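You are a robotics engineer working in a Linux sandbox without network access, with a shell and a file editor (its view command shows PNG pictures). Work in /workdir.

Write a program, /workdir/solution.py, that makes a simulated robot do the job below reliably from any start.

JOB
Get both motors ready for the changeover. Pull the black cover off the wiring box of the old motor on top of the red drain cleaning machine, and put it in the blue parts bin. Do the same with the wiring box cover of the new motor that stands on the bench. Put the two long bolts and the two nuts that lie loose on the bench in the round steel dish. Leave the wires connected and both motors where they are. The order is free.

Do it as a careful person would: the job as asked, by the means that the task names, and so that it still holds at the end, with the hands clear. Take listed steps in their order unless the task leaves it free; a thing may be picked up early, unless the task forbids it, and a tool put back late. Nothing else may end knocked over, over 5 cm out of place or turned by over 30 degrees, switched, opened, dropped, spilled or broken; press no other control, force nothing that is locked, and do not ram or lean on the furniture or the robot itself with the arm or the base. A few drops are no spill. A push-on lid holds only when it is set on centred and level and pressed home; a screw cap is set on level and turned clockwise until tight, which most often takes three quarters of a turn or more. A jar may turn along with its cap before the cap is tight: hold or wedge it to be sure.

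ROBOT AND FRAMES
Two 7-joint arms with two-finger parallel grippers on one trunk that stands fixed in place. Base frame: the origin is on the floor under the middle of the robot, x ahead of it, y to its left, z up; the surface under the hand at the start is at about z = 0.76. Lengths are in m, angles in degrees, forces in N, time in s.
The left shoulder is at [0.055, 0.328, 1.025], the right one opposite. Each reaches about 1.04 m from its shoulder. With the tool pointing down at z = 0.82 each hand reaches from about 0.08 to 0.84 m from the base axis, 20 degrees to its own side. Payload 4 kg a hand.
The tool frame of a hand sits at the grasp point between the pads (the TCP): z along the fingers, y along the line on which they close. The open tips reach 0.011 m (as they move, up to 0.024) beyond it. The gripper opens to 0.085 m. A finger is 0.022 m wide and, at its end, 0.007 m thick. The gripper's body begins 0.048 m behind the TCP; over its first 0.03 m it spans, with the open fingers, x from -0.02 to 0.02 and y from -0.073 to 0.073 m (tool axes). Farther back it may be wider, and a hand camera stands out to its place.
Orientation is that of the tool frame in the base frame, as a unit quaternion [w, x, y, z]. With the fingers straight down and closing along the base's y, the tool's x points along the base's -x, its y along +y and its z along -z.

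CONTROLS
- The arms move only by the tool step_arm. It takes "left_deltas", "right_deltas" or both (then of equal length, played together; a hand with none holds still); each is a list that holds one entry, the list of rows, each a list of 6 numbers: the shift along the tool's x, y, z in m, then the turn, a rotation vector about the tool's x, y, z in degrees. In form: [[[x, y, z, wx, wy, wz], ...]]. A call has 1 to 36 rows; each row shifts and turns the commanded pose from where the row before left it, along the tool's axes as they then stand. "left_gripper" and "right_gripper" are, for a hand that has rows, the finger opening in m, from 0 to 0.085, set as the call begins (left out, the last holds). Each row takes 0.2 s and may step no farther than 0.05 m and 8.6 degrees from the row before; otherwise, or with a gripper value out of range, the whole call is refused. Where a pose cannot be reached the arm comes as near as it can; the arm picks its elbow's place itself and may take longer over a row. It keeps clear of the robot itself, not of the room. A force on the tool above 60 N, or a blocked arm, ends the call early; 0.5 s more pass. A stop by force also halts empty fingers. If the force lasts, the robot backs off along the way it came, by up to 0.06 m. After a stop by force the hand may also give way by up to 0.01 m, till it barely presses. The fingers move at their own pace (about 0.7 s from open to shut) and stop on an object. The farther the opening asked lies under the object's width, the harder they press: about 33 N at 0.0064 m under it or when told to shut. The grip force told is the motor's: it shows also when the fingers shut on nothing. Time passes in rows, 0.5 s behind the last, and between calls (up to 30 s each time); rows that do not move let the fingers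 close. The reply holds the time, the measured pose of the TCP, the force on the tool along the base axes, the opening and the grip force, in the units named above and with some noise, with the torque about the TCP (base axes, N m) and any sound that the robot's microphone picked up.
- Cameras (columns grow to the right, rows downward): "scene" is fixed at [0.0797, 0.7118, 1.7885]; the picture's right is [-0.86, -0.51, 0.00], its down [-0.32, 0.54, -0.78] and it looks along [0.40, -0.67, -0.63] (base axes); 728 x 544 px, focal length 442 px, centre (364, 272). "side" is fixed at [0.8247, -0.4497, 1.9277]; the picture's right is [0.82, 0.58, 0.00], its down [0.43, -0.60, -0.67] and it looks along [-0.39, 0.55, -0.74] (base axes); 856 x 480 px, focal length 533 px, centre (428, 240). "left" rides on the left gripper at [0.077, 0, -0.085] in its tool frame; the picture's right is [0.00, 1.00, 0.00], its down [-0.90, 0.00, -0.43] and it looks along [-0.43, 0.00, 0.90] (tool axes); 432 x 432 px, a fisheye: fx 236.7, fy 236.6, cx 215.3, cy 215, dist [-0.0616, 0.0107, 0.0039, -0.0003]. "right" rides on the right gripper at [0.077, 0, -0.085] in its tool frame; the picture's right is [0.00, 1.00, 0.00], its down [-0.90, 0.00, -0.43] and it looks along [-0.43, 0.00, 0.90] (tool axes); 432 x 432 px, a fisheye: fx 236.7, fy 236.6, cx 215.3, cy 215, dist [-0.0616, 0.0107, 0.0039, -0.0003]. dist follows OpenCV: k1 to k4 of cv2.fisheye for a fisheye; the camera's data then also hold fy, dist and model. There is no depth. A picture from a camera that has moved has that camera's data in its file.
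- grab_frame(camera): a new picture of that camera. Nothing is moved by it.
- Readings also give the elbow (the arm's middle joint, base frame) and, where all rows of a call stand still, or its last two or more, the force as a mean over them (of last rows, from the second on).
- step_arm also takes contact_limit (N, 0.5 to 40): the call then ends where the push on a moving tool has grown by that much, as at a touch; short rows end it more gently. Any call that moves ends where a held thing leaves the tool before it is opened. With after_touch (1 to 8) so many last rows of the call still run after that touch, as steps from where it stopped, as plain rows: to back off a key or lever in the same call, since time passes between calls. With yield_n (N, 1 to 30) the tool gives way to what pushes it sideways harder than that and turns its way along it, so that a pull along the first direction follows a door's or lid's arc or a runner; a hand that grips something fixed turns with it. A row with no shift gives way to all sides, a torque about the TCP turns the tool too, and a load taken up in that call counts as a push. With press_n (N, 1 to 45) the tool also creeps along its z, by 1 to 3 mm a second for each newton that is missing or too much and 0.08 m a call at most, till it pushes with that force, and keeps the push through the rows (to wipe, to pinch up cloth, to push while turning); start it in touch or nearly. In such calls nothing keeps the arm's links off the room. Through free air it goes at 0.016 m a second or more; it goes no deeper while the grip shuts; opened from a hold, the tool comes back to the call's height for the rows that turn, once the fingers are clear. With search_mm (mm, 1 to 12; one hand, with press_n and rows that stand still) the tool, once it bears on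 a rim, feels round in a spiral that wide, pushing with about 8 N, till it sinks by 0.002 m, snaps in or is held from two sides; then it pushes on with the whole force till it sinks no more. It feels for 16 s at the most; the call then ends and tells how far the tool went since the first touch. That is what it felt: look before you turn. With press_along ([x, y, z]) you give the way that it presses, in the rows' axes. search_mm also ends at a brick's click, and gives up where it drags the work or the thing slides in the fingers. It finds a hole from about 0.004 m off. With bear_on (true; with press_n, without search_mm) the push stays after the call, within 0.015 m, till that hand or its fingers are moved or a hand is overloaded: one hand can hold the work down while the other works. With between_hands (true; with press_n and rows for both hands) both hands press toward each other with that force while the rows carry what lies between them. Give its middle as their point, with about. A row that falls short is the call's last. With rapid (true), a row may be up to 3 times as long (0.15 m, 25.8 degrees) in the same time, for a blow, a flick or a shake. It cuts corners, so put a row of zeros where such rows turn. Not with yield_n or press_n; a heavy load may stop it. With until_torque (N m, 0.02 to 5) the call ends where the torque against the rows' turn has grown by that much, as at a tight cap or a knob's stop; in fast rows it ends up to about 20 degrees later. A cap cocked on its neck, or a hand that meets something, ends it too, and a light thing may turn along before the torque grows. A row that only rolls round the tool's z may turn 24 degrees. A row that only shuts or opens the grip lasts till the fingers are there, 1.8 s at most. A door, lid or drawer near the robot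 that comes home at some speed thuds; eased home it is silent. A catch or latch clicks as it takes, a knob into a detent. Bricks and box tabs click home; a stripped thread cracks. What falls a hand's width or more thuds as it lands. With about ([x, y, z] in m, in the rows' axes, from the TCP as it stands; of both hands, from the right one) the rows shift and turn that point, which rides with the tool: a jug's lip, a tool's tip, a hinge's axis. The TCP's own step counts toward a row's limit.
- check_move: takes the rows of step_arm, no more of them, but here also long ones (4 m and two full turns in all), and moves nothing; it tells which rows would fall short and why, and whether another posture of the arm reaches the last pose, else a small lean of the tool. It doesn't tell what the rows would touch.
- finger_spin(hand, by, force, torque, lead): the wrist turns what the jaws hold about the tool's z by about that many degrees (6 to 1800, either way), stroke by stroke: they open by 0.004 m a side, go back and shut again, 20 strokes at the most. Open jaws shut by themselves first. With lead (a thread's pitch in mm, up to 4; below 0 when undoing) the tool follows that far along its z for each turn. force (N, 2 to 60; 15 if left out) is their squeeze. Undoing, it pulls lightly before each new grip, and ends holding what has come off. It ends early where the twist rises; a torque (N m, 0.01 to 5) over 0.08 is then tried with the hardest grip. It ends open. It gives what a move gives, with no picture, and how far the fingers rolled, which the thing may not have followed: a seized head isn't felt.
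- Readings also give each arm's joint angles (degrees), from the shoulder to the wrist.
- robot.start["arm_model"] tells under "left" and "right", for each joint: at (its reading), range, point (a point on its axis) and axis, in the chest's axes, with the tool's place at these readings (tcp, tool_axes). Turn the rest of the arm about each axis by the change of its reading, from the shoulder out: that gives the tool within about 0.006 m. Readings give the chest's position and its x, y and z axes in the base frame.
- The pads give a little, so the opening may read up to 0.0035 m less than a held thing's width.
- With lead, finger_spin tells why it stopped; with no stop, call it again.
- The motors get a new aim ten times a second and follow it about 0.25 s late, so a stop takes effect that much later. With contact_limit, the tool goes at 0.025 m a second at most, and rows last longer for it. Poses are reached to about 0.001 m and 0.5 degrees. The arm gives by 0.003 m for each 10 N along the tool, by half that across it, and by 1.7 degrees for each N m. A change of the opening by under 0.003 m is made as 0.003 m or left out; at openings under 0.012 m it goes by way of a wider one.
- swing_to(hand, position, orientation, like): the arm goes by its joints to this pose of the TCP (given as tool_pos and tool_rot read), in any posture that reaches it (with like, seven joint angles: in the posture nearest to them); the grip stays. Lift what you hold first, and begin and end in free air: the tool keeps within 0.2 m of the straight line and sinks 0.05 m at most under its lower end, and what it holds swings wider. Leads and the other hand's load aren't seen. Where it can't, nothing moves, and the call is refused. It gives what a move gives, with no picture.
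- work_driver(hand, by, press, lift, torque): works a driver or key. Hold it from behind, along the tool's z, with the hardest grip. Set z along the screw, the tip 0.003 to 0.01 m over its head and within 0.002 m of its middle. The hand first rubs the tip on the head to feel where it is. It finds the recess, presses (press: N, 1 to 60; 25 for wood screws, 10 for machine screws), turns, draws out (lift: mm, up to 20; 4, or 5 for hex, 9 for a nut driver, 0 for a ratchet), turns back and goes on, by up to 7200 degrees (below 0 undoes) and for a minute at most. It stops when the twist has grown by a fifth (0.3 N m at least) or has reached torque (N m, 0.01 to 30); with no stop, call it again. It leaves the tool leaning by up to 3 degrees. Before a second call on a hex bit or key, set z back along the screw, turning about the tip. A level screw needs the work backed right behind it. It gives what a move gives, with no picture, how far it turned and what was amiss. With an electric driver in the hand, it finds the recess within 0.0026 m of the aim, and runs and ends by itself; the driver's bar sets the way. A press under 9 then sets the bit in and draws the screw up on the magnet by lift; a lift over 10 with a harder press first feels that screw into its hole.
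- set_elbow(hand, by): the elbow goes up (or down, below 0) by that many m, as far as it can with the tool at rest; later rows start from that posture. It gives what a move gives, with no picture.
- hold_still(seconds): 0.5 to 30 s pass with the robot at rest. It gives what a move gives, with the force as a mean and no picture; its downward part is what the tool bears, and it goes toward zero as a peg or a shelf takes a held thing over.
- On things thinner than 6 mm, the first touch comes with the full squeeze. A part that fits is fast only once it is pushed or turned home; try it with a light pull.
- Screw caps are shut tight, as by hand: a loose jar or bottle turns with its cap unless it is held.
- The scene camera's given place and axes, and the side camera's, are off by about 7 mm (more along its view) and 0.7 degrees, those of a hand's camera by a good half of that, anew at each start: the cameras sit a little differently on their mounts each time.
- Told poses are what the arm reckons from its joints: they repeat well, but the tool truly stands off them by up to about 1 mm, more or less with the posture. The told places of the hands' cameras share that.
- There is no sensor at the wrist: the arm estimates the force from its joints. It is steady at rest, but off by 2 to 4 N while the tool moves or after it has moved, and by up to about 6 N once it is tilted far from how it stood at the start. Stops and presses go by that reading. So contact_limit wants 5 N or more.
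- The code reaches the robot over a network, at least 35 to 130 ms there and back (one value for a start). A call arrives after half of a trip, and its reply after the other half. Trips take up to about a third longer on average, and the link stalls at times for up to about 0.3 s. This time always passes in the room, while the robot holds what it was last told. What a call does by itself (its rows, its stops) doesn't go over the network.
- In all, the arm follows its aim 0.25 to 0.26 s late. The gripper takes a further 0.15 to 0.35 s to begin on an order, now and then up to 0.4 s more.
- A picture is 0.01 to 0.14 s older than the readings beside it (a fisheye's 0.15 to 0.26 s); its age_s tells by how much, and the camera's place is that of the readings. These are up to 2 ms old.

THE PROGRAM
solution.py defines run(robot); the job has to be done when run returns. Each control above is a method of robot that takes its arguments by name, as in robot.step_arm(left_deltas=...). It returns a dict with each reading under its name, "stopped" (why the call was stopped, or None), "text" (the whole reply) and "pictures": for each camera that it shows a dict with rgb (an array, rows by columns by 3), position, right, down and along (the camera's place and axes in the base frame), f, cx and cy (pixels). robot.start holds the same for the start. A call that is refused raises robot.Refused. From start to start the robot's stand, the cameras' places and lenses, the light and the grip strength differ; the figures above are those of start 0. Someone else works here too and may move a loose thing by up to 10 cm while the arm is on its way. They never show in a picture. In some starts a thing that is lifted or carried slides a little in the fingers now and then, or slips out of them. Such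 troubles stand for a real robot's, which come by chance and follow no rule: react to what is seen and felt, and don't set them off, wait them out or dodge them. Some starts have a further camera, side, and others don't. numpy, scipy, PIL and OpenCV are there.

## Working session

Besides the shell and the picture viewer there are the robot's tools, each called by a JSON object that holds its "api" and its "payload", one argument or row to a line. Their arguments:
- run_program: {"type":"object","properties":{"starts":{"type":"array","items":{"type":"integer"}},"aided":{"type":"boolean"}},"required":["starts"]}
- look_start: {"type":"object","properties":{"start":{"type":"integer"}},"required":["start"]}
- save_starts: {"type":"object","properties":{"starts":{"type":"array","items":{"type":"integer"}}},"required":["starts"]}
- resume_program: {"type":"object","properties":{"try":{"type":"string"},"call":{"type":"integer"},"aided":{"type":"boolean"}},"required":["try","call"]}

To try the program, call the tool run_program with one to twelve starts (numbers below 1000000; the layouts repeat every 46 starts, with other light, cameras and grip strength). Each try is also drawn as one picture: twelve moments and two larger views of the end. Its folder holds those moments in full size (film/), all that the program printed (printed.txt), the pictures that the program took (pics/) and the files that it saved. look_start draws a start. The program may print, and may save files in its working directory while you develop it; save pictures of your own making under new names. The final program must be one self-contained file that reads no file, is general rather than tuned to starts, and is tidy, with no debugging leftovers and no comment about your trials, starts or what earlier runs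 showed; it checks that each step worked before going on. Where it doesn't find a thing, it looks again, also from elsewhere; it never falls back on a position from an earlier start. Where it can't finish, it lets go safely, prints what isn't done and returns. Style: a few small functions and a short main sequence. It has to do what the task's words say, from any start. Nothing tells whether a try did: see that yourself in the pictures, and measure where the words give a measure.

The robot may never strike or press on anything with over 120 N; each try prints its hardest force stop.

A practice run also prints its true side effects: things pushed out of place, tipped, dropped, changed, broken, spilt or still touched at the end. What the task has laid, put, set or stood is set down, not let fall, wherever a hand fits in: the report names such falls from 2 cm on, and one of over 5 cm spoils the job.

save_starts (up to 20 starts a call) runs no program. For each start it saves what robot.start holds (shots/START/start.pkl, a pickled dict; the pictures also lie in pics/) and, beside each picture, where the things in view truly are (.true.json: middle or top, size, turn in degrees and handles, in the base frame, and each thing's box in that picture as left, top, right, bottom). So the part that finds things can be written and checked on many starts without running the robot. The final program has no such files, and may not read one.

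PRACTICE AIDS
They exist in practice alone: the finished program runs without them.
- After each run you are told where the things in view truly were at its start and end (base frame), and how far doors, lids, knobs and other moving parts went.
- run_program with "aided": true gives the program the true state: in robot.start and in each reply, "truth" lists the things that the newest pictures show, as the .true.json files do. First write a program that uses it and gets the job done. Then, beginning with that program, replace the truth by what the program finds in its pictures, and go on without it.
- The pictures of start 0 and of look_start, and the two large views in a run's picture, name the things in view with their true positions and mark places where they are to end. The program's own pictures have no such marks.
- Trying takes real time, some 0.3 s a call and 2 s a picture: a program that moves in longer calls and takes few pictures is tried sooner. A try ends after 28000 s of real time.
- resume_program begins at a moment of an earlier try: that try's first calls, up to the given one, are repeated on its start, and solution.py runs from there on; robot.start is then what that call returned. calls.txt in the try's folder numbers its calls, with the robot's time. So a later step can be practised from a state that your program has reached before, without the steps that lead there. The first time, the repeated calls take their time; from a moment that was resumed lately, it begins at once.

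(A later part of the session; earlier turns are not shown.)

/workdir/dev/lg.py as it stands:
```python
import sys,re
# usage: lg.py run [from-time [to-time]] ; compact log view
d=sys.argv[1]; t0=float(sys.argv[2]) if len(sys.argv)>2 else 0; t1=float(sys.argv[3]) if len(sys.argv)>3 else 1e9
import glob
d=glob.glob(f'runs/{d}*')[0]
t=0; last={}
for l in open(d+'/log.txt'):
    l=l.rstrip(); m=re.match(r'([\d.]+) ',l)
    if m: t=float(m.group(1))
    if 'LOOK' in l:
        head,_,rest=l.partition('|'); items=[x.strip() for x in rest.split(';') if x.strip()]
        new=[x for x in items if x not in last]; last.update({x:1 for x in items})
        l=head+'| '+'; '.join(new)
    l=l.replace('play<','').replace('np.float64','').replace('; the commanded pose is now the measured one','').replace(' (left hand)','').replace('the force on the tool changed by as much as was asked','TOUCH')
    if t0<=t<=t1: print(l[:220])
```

View /workdir/runs/017_start100/film.png

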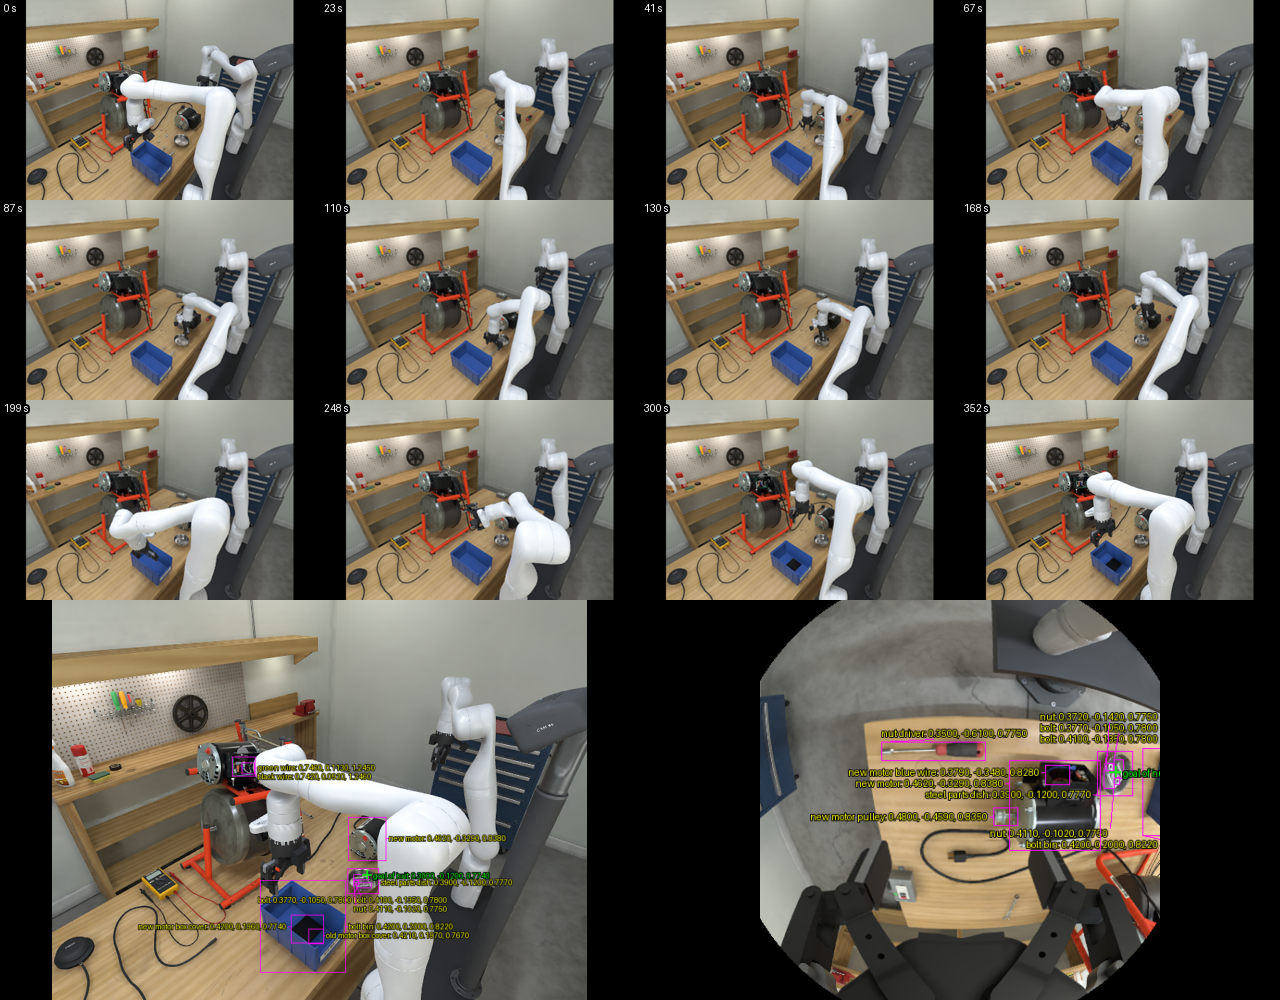

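{"api": "run_program", "payload": {
  "starts": [100,13,14,15,16,17,18,19,20,21],
  "aided": true
}}

```text
start 100: the program ran to its end; ended at 306 s after 185 calls; force stops 0; side effects: none; picture: runs/018_start100/film.png
truly, at the start (base frame, m): bolt bin top [0.42, 0.2, 0.764], turned -90.0 degrees; bolt middle [0.38, 0.02, 0.769], turned -90.0 degrees; steel parts dish middle [0.39, -0.12, 0.777], turned -90.0 degrees; bolt middle [0.46, 0.03, 0.769], turned -90.0 degrees; nut middle [0.53, -0.01, 0.764], turned -90.0 degrees; nut middle [0.52, -0.1, 0.764], turned -90.0 degrees; new motor direction switch middle [0.404, -0.32, 0.909], turned to -0.0 degrees (shut -24.0, open 24.0); new motor box cover middle [0.368, -0.325, 0.862], turned -90.0 degrees; new motor reset button middle [0.466, -0.236, 0.885], slid to -0.0 (shut 0.0, open 0.003); new motor middle [0.462, -0.329, 0.838], turned -90.0 degrees; new motor pulley middle [0.48, -0.459, 0.835], turned to 0.0 degrees (shut 0.0, open 360.0); bolt bin middle [0.42, 0.2, 0.822], turned -90.0 degrees; machine cord middle [0.667, -0.299, 0.846]; old motor box cover middle [0.736, 0.107, 1.261], turned -96.0 degrees
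truly, at the end (base frame, m): bolt bin top [0.42, 0.2, 0.764], turned -90.0 degrees; bolt middle [0.41, -0.135, 0.78], turned 44.0 degrees; steel parts dish middle [0.39, -0.12, 0.777], turned -90.0 degrees; bolt middle [0.375, -0.108, 0.78], turned 44.0 degrees; nut middle [0.371, -0.141, 0.775], turned -1.0 degrees; nut middle [0.411, -0.102, 0.775], turned -44.0 degrees; bolt bin middle [0.42, 0.2, 0.822], turned -90.0 degrees; new motor pulley middle [0.48, -0.459, 0.835], turned to -0.0 degrees (shut 0.0, open 360.0); new motor box cover middle [0.421, 0.199, 0.774], turned -91.0 degrees; old motor box cover middle [0.421, 0.198, 0.767], turned -90.0 degrees; new motor blue wire middle [0.379, -0.348, 0.828]; nut driver middle [0.35, -0.61, 0.775], turned -90.0 degrees; new motor middle [0.462, -0.329, 0.838], turned -90.0 degrees; green wire middle [0.746, 0.114, 1.246]; black wire middle [0.742, 0.093, 1.246]
truly, parts that move: new motor direction switch turns from -24 (shut) to 24 (open) degrees: -0 at the start, -0 to -0 on the way, -0 at the end; new motor reset button slides from 0 (shut) to 3 (open) mm: -0 at the start, -0 to -0 on the way, -0 at the end; new motor pulley turns from 0 (shut) to 360 (open) degrees: 0 at the start, 0 to 0 on the way, -0 at the end; pliers handle turns from 0 (shut) to 28 (open) degrees: 0 at the start, 0 to 0 on the way, 0 at the end; folding handle turns from 0 (shut) to 180 (open) degrees: -0 at the start, -0 to -0 on the way, -0 at the end; cable drum turns from 0 (shut) to 360 (open) degrees: -0 at the start, -0 to -0 on the way, -0 at the end; new motor hose barb turns from 0 (shut) to 3 (open) degrees: -0 at the start, -0 to -0 on the way, -0 at the end; handle lock pin slides from 0 (shut) to 18 (open) mm: 0 at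 the start, 0 to 0 on the way, 0 at the end
All is put away.

start 13: the program ran to its end; ended at 333 s after 202 calls; force stops 0; side effects: none; picture: runs/018_start13/film.png
truly, at the start (base frame, m): bolt bin top [0.42, 0.2, 0.764], turned -90.0 degrees; bolt middle [0.38, 0.02, 0.769], turned -90.0 degrees; steel parts dish middle [0.39, -0.12, 0.777], turned -90.0 degrees; bolt middle [0.46, 0.03, 0.769], turned -90.0 degrees; nut middle [0.53, -0.01, 0.764], turned -90.0 degrees; nut middle [0.52, -0.1, 0.764], turned -90.0 degrees; new motor direction switch middle [0.404, -0.32, 0.909], turned to -0.0 degrees (shut -24.0, open 24.0); new motor box cover middle [0.368, -0.325, 0.862], turned -90.0 degrees; new motor reset button middle [0.466, -0.236, 0.885], slid to -0.0 (shut 0.0, open 0.003); new motor middle [0.462, -0.329, 0.838], turned -90.0 degrees; new motor pulley middle [0.48, -0.459, 0.835], turned to 0.0 degrees (shut 0.0, open 360.0); bolt bin middle [0.42, 0.2, 0.822], turned -90.0 degrees; machine cord middle [0.667, -0.299, 0.846]; old motor hose barb middle [0.75, 0.161, 1.211], turned to -0.0 degrees (shut 0.0, open 3.0); old motor box cover middle [0.736, 0.107, 1.261], turned -96.0 degrees
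truly, at the end (base frame, m): bolt bin top [0.42, 0.2, 0.764], turned -90.0 degrees; bolt middle [0.409, -0.133, 0.78], turned 43.0 degrees; steel parts dish middle [0.39, -0.12, 0.777], turned -90.0 degrees; bolt middle [0.379, -0.1, 0.78], turned 44.0 degrees; nut middle [0.372, -0.138, 0.775], turned -1.0 degrees; nut middle [0.41, -0.1, 0.775], turned -74.0 degrees; bolt bin middle [0.42, 0.2, 0.822], turned -90.0 degrees; new motor pulley middle [0.48, -0.459, 0.835], turned to -0.0 degrees (shut 0.0, open 360.0); new motor box cover middle [0.422, 0.201, 0.774], turned -90.0 degrees; old motor box cover middle [0.419, 0.198, 0.767], turned -90.0 degrees; new motor blue wire middle [0.379, -0.348, 0.828]; nut driver middle [0.35, -0.61, 0.775], turned -90.0 degrees; old motor hose barb middle [0.75, 0.161, 1.211], turned to 0.0 degrees (shut 0.0, open 3.0); new motor middle [0.462, -0.329, 0.838], turned -90.0 degrees; green wire middle [0.746, 0.114, 1.246]; black wire terminal middle [0.751, 0.13, 1.271], turned -53.0 degrees
truly, parts that move: new motor direction switch turns from -24 (shut) to 24 (open) degrees: -0 at the start, -0 to -0 on the way, -0 at the end; new motor reset button slides from 0 (shut) to 3 (open) mm: -0 at the start, -0 to -0 on the way, -0 at the end; new motor pulley turns from 0 (shut) to 360 (open) degrees: 0 at the start, 0 to 0 on the way, -0 at the end; old motor hose barb turns from 0 (shut) to 3 (open) degrees: -0 at the start, -0 to -0 on the way, 0 at the end; old motor direction switch turns from -24 (shut) to 24 (open) degrees: 0 at the start, 0 to 0 on the way, 0 at the end; pliers handle turns from 0 (shut) to 28 (open) degrees: 0 at the start, 0 to 0 on the way, 0 at the end; folding handle turns from 0 (shut) to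 180 (open) degrees: -0 at the start, -0 to -0 on the way, -0 at the end; cable drum turns from 0 (shut) to 360 (open) degrees: -0 at the start, -0 to -0 on the way, -0 at the end
nut: the fingers missed it
All is put away.

start 14: the program ran to its end; ended at 359 s after 201 calls; force stops 0; side effects: none; picture: runs/018_start14/film.png
truly, at the start (base frame, m): bolt bin top [0.42, 0.25, 0.764], turned -90.0 degrees; bolt middle [0.38, 0.07, 0.769], turned -90.0 degrees; steel parts dish middle [0.39, -0.07, 0.777], turned -90.0 degrees; bolt middle [0.46, 0.08, 0.769], turned -90.0 degrees; nut middle [0.53, 0.04, 0.764], turned -90.0 degrees; nut middle [0.52, -0.05, 0.764], turned -90.0 degrees; new motor direction switch middle [0.404, -0.27, 0.909], turned to -0.0 degrees (shut -24.0, open 24.0); new motor box cover middle [0.368, -0.275, 0.862], turned -90.0 degrees; new motor reset button middle [0.466, -0.186, 0.885], slid to -0.0 (shut 0.0, open 0.003); new motor middle [0.462, -0.279, 0.838], turned -90.0 degrees; new motor pulley middle [0.48, -0.409, 0.835], turned to 0.0 degrees (shut 0.0, open 360.0); bolt bin middle [0.42, 0.25, 0.822], turned -90.0 degrees; machine cord middle [0.667, -0.249, 0.846]; old motor box cover middle [0.736, 0.157, 1.261], turned -96.0 degrees; nut driver middle [0.35, -0.56, 0.775], turned -90.0 degrees
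truly, at the end (base frame, m): bolt bin top [0.42, 0.25, 0.764], turned -90.0 degrees; bolt middle [0.41, -0.081, 0.78], turned 44.0 degrees; steel parts dish middle [0.39, -0.07, 0.777], turned -90.0 degrees; bolt middle [0.378, -0.051, 0.78], turned 44.0 degrees; nut middle [0.41, -0.049, 0.775], turned -14.0 degrees; nut middle [0.371, -0.09, 0.775], turned 45.0 degrees; bolt bin middle [0.42, 0.25, 0.822], turned -90.0 degrees; new motor box cover middle [0.419, 0.248, 0.774], turned -91.0 degrees; old motor box cover middle [0.419, 0.246, 0.767], turned -90.0 degrees; new motor direction switch middle [0.404, -0.27, 0.909], turned to 0.0 degrees (shut -24.0, open 24.0); new motor pulley middle [0.48, -0.409, 0.835], turned to 0.0 degrees (shut 0.0, open 360.0); nut driver middle [0.35, -0.56, 0.775], turned -90.0 degrees; old motor hose barb middle [0.75, 0.211, 1.211], turned to 0.0 degrees (shut 0.0, open 3.0); new motor blue wire middle [0.379, -0.298, 0.828]; green wire middle [0.746, 0.164, 1.245]; black wire middle [0.742, 0.142, 1.246]
truly, parts that move: new motor direction switch turns from -24 (shut) to 24 (open) degrees: -0 at the start, -0 to -0 on the way, 0 at the end; new motor reset button slides from 0 (shut) to 3 (open) mm: -0 at the start, -0 to -0 on the way, -0 at the end; new motor pulley turns from 0 (shut) to 360 (open) degrees: 0 at the start, 0 to 0 on the way, 0 at the end; old motor direction switch turns from -24 (shut) to 24 (open) degrees: 0 at the start, 0 to 0 on the way, 0 at the end; motor plate turns from 0 (shut) to 0 (open) degrees: -0 at the start, -0 to -0 on the way, -0 at the end; old motor reset button slides from 0 (shut) to 3 (open) mm: -0 at the start, -0 to -0 on the way, -0 at the end; cable drum turns from 0 (shut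) to 360 (open) degrees: -0 at the start, -0 to -0 on the way, -0 at the end; folding handle turns from 0 (shut) to 180 (open) degrees: -0 at the start, -0 to -0 on the way, -0 at the end
nut: the fingers missed it
All is put away.

start 15: the program ran to its end; ended at 419 s after 245 calls; force stops 0; side effects: none; picture: runs/018_start15/film.png
truly, at the start (base frame, m): bolt bin top [0.37, 0.2, 0.764], turned -90.0 degrees; bolt middle [0.33, 0.02, 0.769], turned -90.0 degrees; steel parts dish middle [0.34, -0.12, 0.777], turned -90.0 degrees; bolt middle [0.41, 0.03, 0.769], turned -90.0 degrees; nut middle [0.48, -0.01, 0.764], turned -90.0 degrees; nut middle [0.47, -0.1, 0.764], turned -90.0 degrees; new motor direction switch middle [0.354, -0.32, 0.909], turned to -0.0 degrees (shut -24.0, open 24.0); new motor reset button middle [0.416, -0.236, 0.885], slid to -0.0 (shut 0.0, open 0.003); new motor box cover middle [0.318, -0.325, 0.862], turned -90.0 degrees; new motor middle [0.412, -0.329, 0.838], turned -90.0 degrees; new motor pulley middle [0.43, -0.459, 0.835], turned to 0.0 degrees (shut 0.0, open 360.0); bolt bin middle [0.37, 0.2, 0.822], turned -90.0 degrees; machine cord middle [0.617, -0.299, 0.846]; old motor hose barb middle [0.7, 0.161, 1.211], turned to -0.0 degrees (shut 0.0, open 3.0); old motor box cover middle [0.686, 0.107, 1.261], turned -96.0 degrees; front motor bolt middle [0.723, 0.102, 1.157], turned -96.0 degrees
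truly, at the end (base frame, m): bolt bin top [0.37, 0.2, 0.764], turned -90.0 degrees; bolt middle [0.36, -0.132, 0.78], turned 44.0 degrees; steel parts dish middle [0.34, -0.12, 0.777], turned -90.0 degrees; bolt middle [0.328, -0.103, 0.78], turned 44.0 degrees; nut middle [0.321, -0.138, 0.775], turned -16.0 degrees; nut middle [0.36, -0.101, 0.775], turned -16.0 degrees; new motor direction switch middle [0.354, -0.32, 0.909], turned to -0.0 degrees (shut -24.0, open 24.0); bolt bin middle [0.37, 0.2, 0.822], turned -90.0 degrees; new motor pulley middle [0.43, -0.459, 0.835], turned to 0.0 degrees (shut 0.0, open 360.0); new motor box cover middle [0.318, -0.325, 0.862], turned -90.0 degrees; old motor hose barb middle [0.7, 0.161, 1.211], turned to 0.0 degrees (shut 0.0, open 3.0); old motor box cover middle [0.37, 0.197, 0.767], turned -89.0 degrees; nut driver middle [0.3, -0.61, 0.775], turned -90.0 degrees; new motor middle [0.412, -0.329, 0.838], turned -90.0 degrees; black wire middle [0.692, 0.092, 1.246]; front motor bolt middle [0.723, 0.102, 1.157], turned -96.0 degrees
truly, parts that move: new motor direction switch turns from -24 (shut) to 24 (open) degrees: -0 at the start, -0 to -0 on the way, -0 at the end; new motor reset button slides from 0 (shut) to 3 (open) mm: -0 at the start, -0 to -0 on the way, -0 at the end; new motor pulley turns from 0 (shut) to 360 (open) degrees: 0 at the start, 0 to 0 on the way, 0 at the end; old motor hose barb turns from 0 (shut) to 3 (open) degrees: -0 at the start, -0 to -0 on the way, 0 at the end; old motor direction switch turns from -24 (shut) to 24 (open) degrees: 0 at the start, 0 to 0 on the way, 0 at the end; old motor reset button slides from 0 (shut) to 3 (open) mm: -0 at the start, -0 to -0 on the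 way, -0 at the end; pliers handle turns from 0 (shut) to 28 (open) degrees: 0 at the start, 0 to 0 on the way, 0 at the end; folding handle turns from 0 (shut) to 180 (open) degrees: -0 at the start, -0 to -0 on the way, -0 at the end
new: a move fell short
new: a move fell short
new: a move fell short
new: a move fell short
new: a move fell short
Not put away: the new motor's cover

start 16: the program ran to its end; ended at 337 s after 202 calls; force stops 0; side effects: none; picture: runs/018_start16/film.png
truly, at the start (base frame, m): bolt bin top [0.42, 0.3, 0.764], turned -90.0 degrees; bolt middle [0.38, 0.12, 0.769], turned -90.0 degrees; steel parts dish middle [0.39, -0.02, 0.777], turned -90.0 degrees; bolt middle [0.46, 0.13, 0.769], turned -90.0 degrees; nut middle [0.53, 0.09, 0.764], turned -90.0 degrees; nut middle [0.52, 0.0, 0.764], turned -90.0 degrees; new motor direction switch middle [0.404, -0.22, 0.909], turned to -0.0 degrees (shut -24.0, open 24.0); new motor box cover middle [0.368, -0.225, 0.862], turned -90.0 degrees; new motor pulley middle [0.48, -0.359, 0.835], turned to 0.0 degrees (shut 0.0, open 360.0); new motor reset button middle [0.466, -0.136, 0.885], slid to -0.0 (shut 0.0, open 0.003); new motor middle [0.462, -0.229, 0.838], turned -90.0 degrees; bolt bin middle [0.42, 0.3, 0.822], turned -90.0 degrees; nut driver middle [0.35, -0.51, 0.775], turned -90.0 degrees; old motor box cover middle [0.736, 0.207, 1.261], turned -96.0 degrees; front motor bolt middle [0.773, 0.202, 1.157], turned -96.0 degrees; machine cord middle [0.667, -0.199, 0.846]
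truly, at the end (base frame, m): bolt bin top [0.42, 0.3, 0.764], turned -90.0 degrees; bolt middle [0.407, -0.032, 0.777], turned 40.0 degrees; steel parts dish middle [0.39, -0.02, 0.777], turned -90.0 degrees; bolt middle [0.378, 0.0, 0.78], turned 44.0 degrees; nut middle [0.368, -0.037, 0.775], turned -16.0 degrees; nut middle [0.411, 0.002, 0.775], turned -14.0 degrees; bolt bin middle [0.42, 0.3, 0.822], turned -90.0 degrees; new motor box cover middle [0.42, 0.301, 0.774], turned -91.0 degrees; old motor box cover middle [0.419, 0.301, 0.767], turned -90.0 degrees; nut driver middle [0.35, -0.51, 0.775], turned -90.0 degrees; new motor pulley middle [0.48, -0.359, 0.835], turned to 0.0 degrees (shut 0.0, open 360.0); green wire middle [0.746, 0.214, 1.246]; black wire middle [0.742, 0.192, 1.246]; white wire middle [0.751, 0.192, 1.236]; new motor direction switch middle [0.404, -0.22, 0.909], turned to 0.0 degrees (shut -24.0, open 24.0); front motor bolt middle [0.773, 0.202, 1.157], turned -96.0 degrees
truly, parts that move: new motor direction switch turns from -24 (shut) to 24 (open) degrees: -0 at the start, -0 to -0 on the way, 0 at the end; new motor pulley turns from 0 (shut) to 360 (open) degrees: 0 at the start, 0 to 0 on the way, 0 at the end; new motor reset button slides from 0 (shut) to 3 (open) mm: -0 at the start, -0 to -0 on the way, -0 at the end; old motor direction switch turns from -24 (shut) to 24 (open) degrees: 0 at the start, 0 to 0 on the way, 0 at the end; motor plate turns from 0 (shut) to 0 (open) degrees: -0 at the start, -0 to -0 on the way, 0 at the end; guard clip bar turns from 0 (shut) to 0 (open) degrees: -0 at the start, -0 to -0 on the way, -0 at the end; cable drum turns from 0 (shut) to 360 (open) degrees: -0 at the start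, -0 to -0 on the way, -0 at the end; folding handle turns from 0 (shut) to 180 (open) degrees: -0 at the start, -0 to -0 on the way, -0 at the end
bolt: stopped in row 9 (left hand): the held thing left the tool; the commanded pose is now the measured one
All is put away.

start 17: the program ran to its end; ended at 361 s after 209 calls; force stops 0; side effects: none; picture: runs/018_start17/film.png
truly, at the start (base frame, m): bolt bin top [0.47, 0.25, 0.764], turned -90.0 degrees; bolt middle [0.43, 0.07, 0.769], turned -90.0 degrees; steel parts dish middle [0.44, -0.07, 0.777], turned -90.0 degrees; bolt middle [0.51, 0.08, 0.769], turned -90.0 degrees; nut middle [0.58, 0.04, 0.764], turned -90.0 degrees; nut middle [0.57, -0.05, 0.764], turned -90.0 degrees; new motor direction switch middle [0.454, -0.27, 0.909], turned to -0.0 degrees (shut -24.0, open 24.0); new motor box cover middle [0.418, -0.275, 0.862], turned -90.0 degrees; new motor reset button middle [0.516, -0.186, 0.885], slid to -0.0 (shut 0.0, open 0.003); new motor middle [0.512, -0.279, 0.838], turned -90.0 degrees; new motor pulley middle [0.53, -0.409, 0.835], turned to 0.0 degrees (shut 0.0, open 360.0); bolt bin middle [0.47, 0.25, 0.822], turned -90.0 degrees; nut driver middle [0.4, -0.56, 0.775], turned -90.0 degrees
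truly, at the end (base frame, m): bolt bin top [0.47, 0.25, 0.764], turned -90.0 degrees; bolt middle [0.459, -0.083, 0.78], turned 44.0 degrees; steel parts dish middle [0.44, -0.07, 0.777], turned -90.0 degrees; bolt middle [0.426, -0.053, 0.78], turned 43.0 degrees; nut middle [0.42, -0.09, 0.775], turned -14.0 degrees; nut middle [0.46, -0.049, 0.775], turned -135.0 degrees; bolt bin middle [0.47, 0.25, 0.822], turned -90.0 degrees; new motor box cover middle [0.468, 0.249, 0.774], turned -91.0 degrees; old motor box cover middle [0.47, 0.244, 0.767], turned -89.0 degrees; nut driver middle [0.4, -0.56, 0.775], turned -90.0 degrees; new motor pulley middle [0.53, -0.409, 0.835], turned to -0.0 degrees (shut 0.0, open 360.0); new motor blue wire middle [0.429, -0.298, 0.828]
truly, parts that move: new motor direction switch turns from -24 (shut) to 24 (open) degrees: -0 at the start, -0 to -0 on the way, -0 at the end; new motor reset button slides from 0 (shut) to 3 (open) mm: -0 at the start, -0 to -0 on the way, -0 at the end; new motor pulley turns from 0 (shut) to 360 (open) degrees: 0 at the start, 0 to 0 on the way, -0 at the end; old motor direction switch turns from -24 (shut) to 24 (open) degrees: 0 at the start, 0 to 0 on the way, 0 at the end; cable drum turns from 0 (shut) to 360 (open) degrees: -0 at the start, -0 to -0 on the way, -0 at the end; folding handle turns from 0 (shut) to 180 (open) degrees: -0 at the start, -0 to -0 on the way, -0 at the end; guard clip bar turns from 0 (shut) to 0 (open) degrees: -0 at the start, -0 to -0 on the way, -0 at the end; new motor hose barb turns from 0 (shut) to 3 (open) degrees: -0 at the start, -0 to -0 on the way, -0 at the end
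new: stopped in row 10 (left hand): the held thing left the tool; the commanded pose is now the measured one
All is put away.

start 18: the program ran to its end; ended at 338 s after 202 calls; force stops 0; side effects: none; picture: runs/018_start18/film.png
truly, at the start (base frame, m): bolt bin top [0.42, 0.2, 0.764], turned -90.0 degrees; bolt middle [0.38, 0.02, 0.769], turned -90.0 degrees; steel parts dish middle [0.39, -0.12, 0.777], turned -90.0 degrees; bolt middle [0.46, 0.03, 0.769], turned -90.0 degrees; nut middle [0.53, -0.01, 0.764], turned -90.0 degrees; nut middle [0.52, -0.1, 0.764], turned -90.0 degrees; new motor direction switch middle [0.404, -0.32, 0.909], turned to -0.0 degrees (shut -24.0, open 24.0); new motor box cover middle [0.368, -0.325, 0.862], turned -90.0 degrees; new motor reset button middle [0.466, -0.236, 0.885], slid to -0.0 (shut 0.0, open 0.003); new motor middle [0.462, -0.329, 0.838], turned -90.0 degrees; new motor pulley middle [0.48, -0.459, 0.835], turned to 0.0 degrees (shut 0.0, open 360.0); bolt bin middle [0.42, 0.2, 0.822], turned -90.0 degrees; machine cord middle [0.667, -0.299, 0.846]; old motor box cover middle [0.736, 0.107, 1.261], turned -96.0 degrees
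truly, at the end (base frame, m): bolt bin top [0.42, 0.2, 0.764], turned -90.0 degrees; bolt middle [0.404, -0.13, 0.779], turned 45.0 degrees; steel parts dish middle [0.39, -0.12, 0.777], turned -90.0 degrees; bolt middle [0.377, -0.102, 0.78], turned 44.0 degrees; nut middle [0.371, -0.14, 0.775], turned -14.0 degrees; nut middle [0.412, -0.143, 0.775], turned -80.0 degrees; bolt bin middle [0.42, 0.2, 0.822], turned -90.0 degrees; new motor pulley middle [0.48, -0.459, 0.835], turned to -0.0 degrees (shut 0.0, open 360.0); new motor box cover middle [0.418, 0.198, 0.774], turned -90.0 degrees; old motor box cover middle [0.418, 0.198, 0.767], turned -91.0 degrees; new motor blue wire middle [0.379, -0.348, 0.828]; nut driver middle [0.35, -0.61, 0.775], turned -90.0 degrees; new motor middle [0.462, -0.329, 0.838], turned -90.0 degrees; green wire middle [0.746, 0.114, 1.245]; black wire middle [0.742, 0.092, 1.246]
truly, parts that move: new motor direction switch turns from -24 (shut) to 24 (open) degrees: -0 at the start, -0 to -0 on the way, -0 at the end; new motor reset button slides from 0 (shut) to 3 (open) mm: -0 at the start, -0 to -0 on the way, -0 at the end; new motor pulley turns from 0 (shut) to 360 (open) degrees: 0 at the start, 0 to 0 on the way, -0 at the end; old motor direction switch turns from -24 (shut) to 24 (open) degrees: 0 at the start, 0 to 0 on the way, 0 at the end; motor plate turns from 0 (shut) to 0 (open) degrees: -0 at the start, -0 to -0 on the way, -0 at the end; pliers handle turns from 0 (shut) to 28 (open) degrees: 0 at the start, 0 to 0 on the way, 0 at the end; new motor hose barb turns from 0 (shut) to 3 (open) degrees: -0 at the start, -0 to -0 on the way, 0 at the end; folding handle turns from 0 (shut) to 180 (open) degrees: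 -0 at the start, -0 to -0 on the way, -0 at the end
nut: the fingers missed it
All is put away.

start 19: the program ran to its end; ended at 437 s after 269 calls; force stops 0; side effects: none; picture: runs/018_start19/film.png
truly, at the start (base frame, m): bolt bin top [0.42, 0.25, 0.764], turned -90.0 degrees; bolt middle [0.38, 0.07, 0.769], turned -90.0 degrees; steel parts dish middle [0.39, -0.07, 0.777], turned -90.0 degrees; bolt middle [0.46, 0.08, 0.769], turned -90.0 degrees; nut middle [0.53, 0.04, 0.764], turned -90.0 degrees; nut middle [0.52, -0.05, 0.764], turned -90.0 degrees; new motor direction switch middle [0.404, -0.27, 0.909], turned to -0.0 degrees (shut -24.0, open 24.0); new motor box cover middle [0.368, -0.275, 0.862], turned -90.0 degrees; new motor reset button middle [0.466, -0.186, 0.885], slid to -0.0 (shut 0.0, open 0.003); new motor middle [0.462, -0.279, 0.838], turned -90.0 degrees; new motor pulley middle [0.48, -0.409, 0.835], turned to 0.0 degrees (shut 0.0, open 360.0); bolt bin middle [0.42, 0.25, 0.822], turned -90.0 degrees; machine cord middle [0.667, -0.249, 0.846]; old motor box cover middle [0.736, 0.157, 1.261], turned -96.0 degrees; nut driver middle [0.35, -0.56, 0.775], turned -90.0 degrees; front motor bolt middle [0.773, 0.152, 1.157], turned -96.0 degrees
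truly, at the end (base frame, m): bolt bin top [0.42, 0.25, 0.764], turned -90.0 degrees; bolt middle [0.409, -0.086, 0.78], turned 44.0 degrees; steel parts dish middle [0.39, -0.07, 0.777], turned -90.0 degrees; bolt middle [0.381, -0.051, 0.78], turned 44.0 degrees; nut middle [0.37, -0.092, 0.775], turned -16.0 degrees; nut middle [0.411, -0.051, 0.775], turned -45.0 degrees; bolt bin middle [0.42, 0.25, 0.822], turned -90.0 degrees; new motor box cover middle [0.42, 0.249, 0.767], turned -91.0 degrees; new motor direction switch middle [0.404, -0.27, 0.909], turned to 0.0 degrees (shut -24.0, open 24.0); new motor pulley middle [0.48, -0.409, 0.835], turned to -0.0 degrees (shut 0.0, open 360.0); nut driver middle [0.35, -0.56, 0.775], turned -90.0 degrees; new motor blue wire middle [0.379, -0.298, 0.828]; green wire middle [0.746, 0.163, 1.245]; black wire middle [0.742, 0.143, 1.246]; white wire middle [0.751, 0.142, 1.237]; new motor middle [0.462, -0.279, 0.838], turned -90.0 degrees
truly, parts that move: new motor direction switch turns from -24 (shut) to 24 (open) degrees: -0 at the start, -0 to -0 on the way, 0 at the end; new motor reset button slides from 0 (shut) to 3 (open) mm: -0 at the start, -0 to -0 on the way, -0 at the end; new motor pulley turns from 0 (shut) to 360 (open) degrees: 0 at the start, 0 to 0 on the way, -0 at the end; old motor direction switch turns from -24 (shut) to 24 (open) degrees: 0 at the start, 0 to 0 on the way, 0 at the end; motor plate turns from 0 (shut) to 0 (open) degrees: -0 at the start, -0 to -0 on the way, -0 at the end; guard clip bar turns from 0 (shut) to 0 (open) degrees: -0 at the start, -0 to -0 on the way, -0 at the end; cable drum turns from 0 (shut) to 360 (open) degrees: -0 at the start, -0 to -0 on the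 way, 0 at the end; folding handle turns from 0 (shut) to 180 (open) degrees: -0 at the start, -0 to -0 on the way, -0 at the end
old: the cover did not come off
old: the cover did not come off
old: the cover did not come off
old: the cover did not come off
old: the cover did not come off
Not put away: the old motor's cover

start 20: the program ran to its end; ended at 422 s after 245 calls; force stops 0; side effects: none; picture: runs/018_start20/film.png
truly, at the start (base frame, m): bolt bin top [0.37, 0.2, 0.764], turned -90.0 degrees; bolt middle [0.33, 0.02, 0.769], turned -90.0 degrees; steel parts dish middle [0.34, -0.12, 0.777], turned -90.0 degrees; bolt middle [0.41, 0.03, 0.769], turned -90.0 degrees; nut middle [0.48, -0.01, 0.764], turned -90.0 degrees; nut middle [0.47, -0.1, 0.764], turned -90.0 degrees; new motor direction switch middle [0.354, -0.32, 0.909], turned to -0.0 degrees (shut -24.0, open 24.0); new motor reset button middle [0.416, -0.236, 0.885], slid to -0.0 (shut 0.0, open 0.003); new motor box cover middle [0.318, -0.325, 0.862], turned -90.0 degrees; new motor middle [0.412, -0.329, 0.838], turned -90.0 degrees; new motor pulley middle [0.43, -0.459, 0.835], turned to 0.0 degrees (shut 0.0, open 360.0); bolt bin middle [0.37, 0.2, 0.822], turned -90.0 degrees; machine cord middle [0.617, -0.299, 0.846]; old motor box cover middle [0.686, 0.107, 1.261], turned -96.0 degrees; air hose end middle [0.58, 0.411, 0.765], turned 103.0 degrees
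truly, at the end (base frame, m): bolt bin top [0.37, 0.2, 0.764], turned -90.0 degrees; bolt middle [0.36, -0.132, 0.78], turned 45.0 degrees; steel parts dish middle [0.34, -0.12, 0.777], turned -90.0 degrees; bolt middle [0.331, -0.1, 0.78], turned 44.0 degrees; nut middle [0.322, -0.14, 0.775], turned -15.0 degrees; nut middle [0.362, -0.099, 0.775], turned -45.0 degrees; new motor direction switch middle [0.354, -0.32, 0.909], turned to -0.0 degrees (shut -24.0, open 24.0); new motor pulley middle [0.43, -0.459, 0.835], turned to 0.0 degrees (shut 0.0, open 360.0); bolt bin middle [0.37, 0.2, 0.822], turned -90.0 degrees; new motor box cover middle [0.318, -0.325, 0.862], turned -90.0 degrees; old motor box cover middle [0.372, 0.198, 0.767], turned -90.0 degrees; nut driver middle [0.3, -0.61, 0.775], turned -90.0 degrees; green wire middle [0.696, 0.114, 1.245]; new motor middle [0.412, -0.329, 0.838], turned -90.0 degrees; black wire middle [0.692, 0.092, 1.246]; cord gland middle [0.703, 0.045, 1.244], turned -53.0 degrees
truly, parts that move: new motor direction switch turns from -24 (shut) to 24 (open) degrees: -0 at the start, -0 to -0 on the way, -0 at the end; new motor reset button slides from 0 (shut) to 3 (open) mm: -0 at the start, -0 to -0 on the way, -0 at the end; new motor pulley turns from 0 (shut) to 360 (open) degrees: 0 at the start, 0 to 0 on the way, 0 at the end; old motor direction switch turns from -24 (shut) to 24 (open) degrees: 0 at the start, 0 to 0 on the way, 0 at the end; motor plate turns from 0 (shut) to 0 (open) degrees: -0 at the start, -0 to -0 on the way, -0 at the end; old motor hose barb turns from 0 (shut) to 3 (open) degrees: -0 at the start, -0 to -0 on the way, 0 at the end; pliers handle turns from 0 (shut) to 28 (open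) degrees: 0 at the start, 0 to 0 on the way, 0 at the end; folding handle turns from 0 (shut) to 180 (open) degrees: -0 at the start, -0 to -0 on the way, -0 at the end
new: a move fell short
new: a move fell short
new: a move fell short
new: a move fell short
new: a move fell short
Not put away: the new motor's cover

start 21: the program ran to its end; ended at 333 s after 202 calls; force stops 0; side effects: none; picture: runs/018_start21/film.png
truly, at the start (base frame, m): bolt bin top [0.42, 0.3, 0.764], turned -90.0 degrees; bolt middle [0.38, 0.12, 0.769], turned -90.0 degrees; steel parts dish middle [0.39, -0.02, 0.777], turned -90.0 degrees; bolt middle [0.46, 0.13, 0.769], turned -90.0 degrees; nut middle [0.53, 0.09, 0.764], turned -90.0 degrees; nut middle [0.52, 0.0, 0.764], turned -90.0 degrees; new motor direction switch middle [0.404, -0.22, 0.909], turned to -0.0 degrees (shut -24.0, open 24.0); new motor box cover middle [0.368, -0.225, 0.862], turned -90.0 degrees; new motor pulley middle [0.48, -0.359, 0.835], turned to 0.0 degrees (shut 0.0, open 360.0); new motor reset button middle [0.466, -0.136, 0.885], slid to -0.0 (shut 0.0, open 0.003); new motor middle [0.462, -0.229, 0.838], turned -90.0 degrees; bolt bin middle [0.42, 0.3, 0.822], turned -90.0 degrees; nut driver middle [0.35, -0.51, 0.775], turned -90.0 degrees; old motor box cover middle [0.736, 0.207, 1.261], turned -96.0 degrees; front motor bolt middle [0.773, 0.202, 1.157], turned -96.0 degrees; machine cord middle [0.667, -0.199, 0.846]
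truly, at the end (base frame, m): old motor cover clip middle [0.733, 0.215, 1.227], turned to -0.0 degrees (shut 0.0, open 0.0); bolt bin top [0.42, 0.3, 0.764], turned -90.0 degrees; bolt middle [0.41, -0.035, 0.78], turned 44.0 degrees; steel parts dish middle [0.39, -0.02, 0.777], turned -90.0 degrees; bolt middle [0.379, -0.004, 0.78], turned 44.0 degrees; nut middle [0.371, -0.041, 0.775], turned -76.0 degrees; nut middle [0.411, -0.002, 0.775], turned -2.0 degrees; bolt bin middle [0.42, 0.3, 0.822], turned -90.0 degrees; new motor box cover middle [0.419, 0.304, 0.774], turned -89.0 degrees; old motor box cover middle [0.421, 0.297, 0.767], turned -90.0 degrees; nut driver middle [0.35, -0.51, 0.775], turned -90.0 degrees; new motor pulley middle [0.48, -0.359, 0.835], turned to -0.0 degrees (shut 0.0, open 360.0); green wire middle [0.746, 0.213, 1.245]; black wire middle [0.742, 0.192, 1.246]; white wire middle [0.751, 0.192, 1.236]; new motor direction switch middle [0.404, -0.22, 0.909], turned to -0.0 degrees (shut -24.0, open 24.0)
truly, parts that move: new motor direction switch turns from -24 (shut) to 24 (open) degrees: -0 at the start, -0 to -0 on the way, -0 at the end; new motor pulley turns from 0 (shut) to 360 (open) degrees: 0 at the start, 0 to 0 on the way, -0 at the end; new motor reset button slides from 0 (shut) to 3 (open) mm: -0 at the start, -0 to -0 on the way, -0 at the end; old motor direction switch turns from -24 (shut) to 24 (open) degrees: 0 at the start, 0 to 0 on the way, 0 at the end; motor plate turns from 0 (shut) to 0 (open) degrees: -0 at the start, -0 to -0 on the way, -0 at the end; cable drum turns from 0 (shut) to 360 (open) degrees: -0 at the start, -0 to -0 on the way, -0 at the end; folding handle turns from 0 (shut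) to 180 (open) degrees: -0 at the start, -0 to -0 on the way, -0 at the end; new motor hose barb turns from 0 (shut) to 3 (open) degrees: -0 at the start, -0 to -0 on the way, -0 at the end
nut: stopped in row 8 (left hand): the held thing left the tool; the commanded pose is now the measured one
All is put away.
```

```bash
cd /workdir; python3 dev/lg.py 018_start15 255 305 | cut -c1-200; echo; python3 dev/lg.py 018_start19 195 275 | cut -c1-200
```

```text
255.2 go<rise<let_go<tried<deliver<stow_cover [0.368  0.1103 1.0196] w 0.0853 0.1 F [-0.8, -1.1, 0.5] q [ -98  -31 -119   87   -8   84 -112]
256.6 grip<let_go<tried<deliver<stow_cover [0.368  0.1102 1.0194] w 0.0853 0.0 F [-0.7, -0.9, 1.0] q [ -98  -32 -119   87   -8   84 -112]
259.6 go<go_home<tried<stow_cover [0.3704 0.3    1.1301] w 0.0853 0.0 F [-1.7, -1.5, 1.6] q [-118   -2 -118   90   -2   89    1]
269.1 swing<tried<go_home<tried<stow_cover [0.4003 0.1199 1.1301] w 0.0853 0.0 F [-0.1, 1.5, 2.0] q [ 73  16  57  79 -13  92  13]
271.7 go<travel<search<pull_cover<tried<stow_cover [ 0.3395 -0.1798  1.0482] w 0.0853 0.1 F [-1.5, -2.3, 1.5] q [ 76  26  34  82 -35  62  57]
    LOOK p028 search<pull_cover<tried<stow_cover | 
    motor [ 0.3196 -0.3304  1.8868] 0.8875 1.0 0.9366221435358627
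280.4 go<pull_cover<tried<stow_cover [ 0.2731 -0.2538  1.0031] w 0.0853 0.1 F [-0.7, -2.3, 2.4] q [ 76  47 -31 109 115  88 -62]
281.9 go<take_cover<pull_cover<tried<stow_cover [ 0.2738 -0.294   0.8723] w 0.0853 0.0 F [-1.0, -1.4, 2.2] q [ 80  66 -25  99 121  91 -70]
    LOOK p029 take_cover<pull_cover<tried<stow_cover | 
    cover [ 0.0038  0.0012  0.0026  0.143  -0.3587 -0.3224] 0.6016744
284.6 go<take_cover<pull_cover<tried<stow_cover [ 0.27   -0.2899  0.8726] w 0.0853 0.0 F [-0.7, -1.8, 1.6] q [ 80  65 -25 100 121  90 -70]
    LOOK p030 take_cover<pull_cover<tried<stow_cover | 
    cover [ 0.0006 -0.0003 -0.0001 -0.1806  0.7306 -0.0675] 0.61552954
287.3 go<take_cover<pull_cover<tried<stow_cover [ 0.2762 -0.3072  0.8706] w 0.0853 0.1 F [-1.7, 0.1, 2.1] q [ 80  66 -25  96 121  89 -68]
288.9 go<pull_cover<tried<stow_cover [ 0.2767 -0.2664  1.0009] w 0.0853 0.1 F [-3.8, -1.3, 1.3] q [ 76  48 -30 106 115  87 -60]
PRINT new: a move fell short
289.8 go<rise<let_go<tried<deliver<stow_cover [ 0.2766 -0.2661  1.0198] w 0.0853 0.2 F [-1.2, -2.0, 0.2] q [ 76  46 -30 106 114  86 -58]
291.2 grip<let_go<tried<deliver<stow_cover [ 0.2763 -0.2664  1.0197] w 0.0853 0.0 F [-1.3, -2.0, 0.1] q [ 76  46 -30 106 114  86 -58]
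295.9 go<go_home<tried<stow_cover [0.3682 0.2999 1.1293] w 0.0853 0.0 F [0.3, -2.5, 1.3] q [21 -1 16 92  0 89 -5]
298.9 swing<tried<go_home<tried<stow_cover [0.4    0.12   1.1296] w 0.0853 0.1 F [-1.4, -0.6, 1.6] q [ 74  16  58  79 -14  92  13]
301.6 go<travel<search<pull_cover<tried<stow_cover [ 0.3392 -0.1804  1.0498] w 0.0853 0.1 F [-2.5, -2.2, 1.2] q [ 76  25  35  82 -36  62  58]
    LOOK p031 search<pull_cover<tried<stow_cover | 
    motor [ 0.3161 -0.3242 -0.7979] 0.89 1.0 0.9271942536604924

195.7 swing<tried<go_home<tried<stow_cover [0.4003 0.1199 1.1304] w 0.0848 0.0 F [0.3, 1.6, 1.0] q [ 74  16  59  79 -14  92  14]
203.8 go<travel<search<pull_cover<tried<stow_cover [0.429  0.2002 1.1701] w 0.0848 0.0 F [0.6, 1.8, 0.2] q [ -25  -25  -51  117   25   38 -141]
    LOOK p023 search<pull_cover<tried<stow_cover | 
    machine [ 0.7435  0.1587 -5.2815] 0.8381116
207.3 go<pull_cover<tried<stow_cover [0.5905 0.14   1.2862] w 0.0848 0.1 F [1.5, 1.3, 0.1] q [ -72  -34  -80  104   39   11 -149]
208.5 go<take_cover<pull_cover<tried<stow_cover [0.6904 0.1384 1.2668] w 0.0848 0.1 F [0.6, 1.6, 1.4] q [ -96  -38  -96   94   34    5 -147]
    LOOK p024 take_cover<pull_cover<tried<stow_cover | 
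    cover [-0.0004  0.002   0.0118 -0.6669 -1.1762  0.1775] 0.43427598
210.9 go<take_cover<pull_cover<tried<stow_cover [0.679  0.1394 1.266 ] w 0.0848 0.0 F [2.5, 1.1, 0.3] q [ -94  -39  -92   96   33    4 -148]
    LOOK p025 take_cover<pull_cover<tried<stow_cover | 
    cover [-0.0005 -0.0006 -0.0013 -0.395   0.2415 -0.2504] 0.41970885
213.6 go<take_cover<pull_cover<tried<stow_cover [0.7047 0.1894 1.274 ] w 0.0848 0.0 F [0.7, 0.8, -0.4] q [-101  -36  -95   96   34   -1 -144]
215.3 feel<take_cover<pull_cover<tried<stow_cover [0.7322 0.1932 1.2703] w 0.0848 0.0 F [-0.5, 1.4, 0.3] q [-107  -37  -99   93   33   -2 -144]
217.0 grip<take_cover<pull_cover<tried<stow_cover [0.7318 0.1935 1.2703] w 0.08 33.9 F [-2.0, 1.6, 0.5] q [-107  -37  -99   93   33   -2 -144]
218.2 feel<take_cover<pull_cover<tried<stow_cover [0.7283 0.193  1.271 ] w 0.08 33.7 F [-4.0, 2.0, 3.5] q [-107  -37  -98   94   32   -2 -144] stopped in row 3: TOUCH; the commanded pose now lies on t
220.2 grip<take_cover<pull_cover<tried<stow_cover [0.7286 0.1929 1.2707] w 0.0855 0.2 F [0.1, 1.5, 1.9] q [-107  -37  -98   94   32   -2 -143]
220.9 go<take_cover<pull_cover<tried<stow_cover [0.7136 0.1956 1.274 ] w 0.0855 0.4 F [1.2, 1.3, 1.7] q [-103  -36  -96   96   32   -2 -143]
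222.2 go<pull_cover<tried<stow_cover [0.6136 0.1955 1.2933] w 0.0855 0.4 F [1.4, 1.4, 0.3] q [ -78  -34  -76  107   31    1 -138]
PRINT old: the cover did not come off
223.6 grip<let_go<tried<deliver<stow_cover [0.6138 0.195  1.2935] w 0.0855 0.2 F [1.5, 1.5, 0.2] q [ -78  -34  -76  107   31    2 -138]
227.2 go<go_home<tried<stow_cover [0.3689 0.2991 1.1305] w 0.0853 0.0 F [1.1, 2.2, 0.9] q [-14   0 -19  91   0  89  -5]
231.8 swing<tried<go_home<tried<stow_cover [0.3998 0.1199 1.1298] w 0.0853 0.1 F [1.2, 2.3, 2.4] q [ 74  16  58  79 -13  92  13]
237.1 go<travel<search<pull_cover<tried<stow_cover [0.43   0.1997 1.1699] w 0.0853 0.0 F [1.8, 1.7, 0.7] q [  54  -12   -2  119   59   61 -176]
    LOOK p026 search<pull_cover<tried<stow_cover | 
    machine [ 0.7485  0.153  -3.4342] 0.8105407
241.9 go<pull_cover<tried<stow_cover [0.5965 0.1323 1.285 ] w 0.0853 0.1 F [-0.1, 1.9, 1.4] q [ -75  -27  -92  101   65   23 -172]
243.2 go<take_cover<pull_cover<tried<stow_cover [0.6963 0.1321 1.2661] w 0.0853 0.2 F [1.6, 1.0, -0.8] q [ -98  -37 -100   91   44   10 -156]
    LOOK p027 take_cover<pull_cover<tried<stow_cover | 
    cover [-0.0022  0.0007 -0.0023  0.2403  2.1793 -1.4575] 0.34827104
245.7 go<take_cover<pull_cover<tried<stow_cover [0.6965 0.1311 1.2655] w 0.0853 0.1 F [2.2, 1.3, -0.4] q [ -98  -36 -100   93   45    7 -155]
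    LOOK p028 take_cover<pull_cover<tried<stow_cover | 
    cover [-0.0046 -0.0013 -0.0038  0.2384  0.5673 -0.126 ] 0.37709063
248.5 go<take_cover<pull_cover<tried<stow_cover [0.7275 0.1783 1.273 ] w 0.0853 0.0 F [1.4, 1.8, 0.4] q [-108  -32 -105   91   45    3 -150]
250.1 feel<take_cover<pull_cover<tried<stow_cover [0.7425 0.1785 1.27  ] w 0.0853 0.1 F [0.2, 3.0, -0.2] q [-111  -33 -108   89   44    3 -150] stopped in row 5: TOUCH; the commanded pose now lies on 
250.8 go<take_cover<pull_cover<tried<stow_cover [0.7298 0.1778 1.2724] w 0.0853 0.0 F [7.5, 2.9, -6.2] q [-108  -32 -105   91   44    3 -150]
251.9 feel<take_cover<pull_cover<tried<stow_cover [0.7294 0.1782 1.2731] w 0.0853 0.6 F [-0.7, 3.2, -3.0] q [-108  -32 -106   91   44    3 -149] stopped in row 2: TOUCH; the commanded pose now lies on
253.3 go<take_cover<pull_cover<tried<stow_cover [0.7272 0.1758 1.2715] w 0.0853 0.0 F [1.3, 1.8, 2.1] q [-107  -32 -104   92   44    2 -149]
255.0 feel<take_cover<pull_cover<tried<stow_cover [0.7424 0.1789 1.2686] w 0.0853 0.1 F [-0.5, 1.0, 1.8] q [-111  -33 -107   90   43    1 -149] stopped in row 5: TOUCH; the commanded pose now lies on 
256.3 grip<take_cover<pull_cover<tried<stow_cover [0.7426 0.1791 1.2688] w 0.0853 0.1 F [-1.3, 1.1, 1.4] q [-111  -34 -106   90   42    1 -149]
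257.8 go<take_cover<pull_cover<tried<stow_cover [0.7228 0.1791 1.2738] w 0.0853 0.1 F [1.0, 1.5, 1.7] q [-106  -32 -103   93   42    1 -148]
259.2 go<pull_cover<tried<stow_cover [0.6238 0.1805 1.2933] w 0.0853 0.1 F [2.5, 1.2, 1.1] q [ -79  -29  -81  104   41    5 -144]
PRINT old: the cover did not come off
260.5 grip<let_go<tried<deliver<stow_cover [0.6232 0.18   1.2933] w 0.0853 0.1 F [2.4, 1.2, 0.9] q [ -79  -29  -81  104   41    5 -145]
264.3 go<go_home<tried<stow_cover [0.3695 0.3003 1.1316] w 0.0853 0.1 F [0.4, 2.4, 0.7] q [-16   0 -21  90   0  89  -5]
269.0 swing<tried<go_home<tried<stow_cover [0.4002 0.1195 1.1306] w 0.0853 0.1 F [0.7, 2.2, 1.2] q [ 73  16  57  79 -13  92  12]
274.3 go<travel<search<pull_cover<tried<stow_cover [0.4294 0.2001 1.1696] w 0.0853 0.0 F [1.0, 1.2, -0.5] q [  54  -12   -2  118   59   61 -175]
    LOOK p029 search<pull_cover<tried<stow_cover | 
    machine [ 0.7483  0.1536 -3.6938] 0.8064859
```

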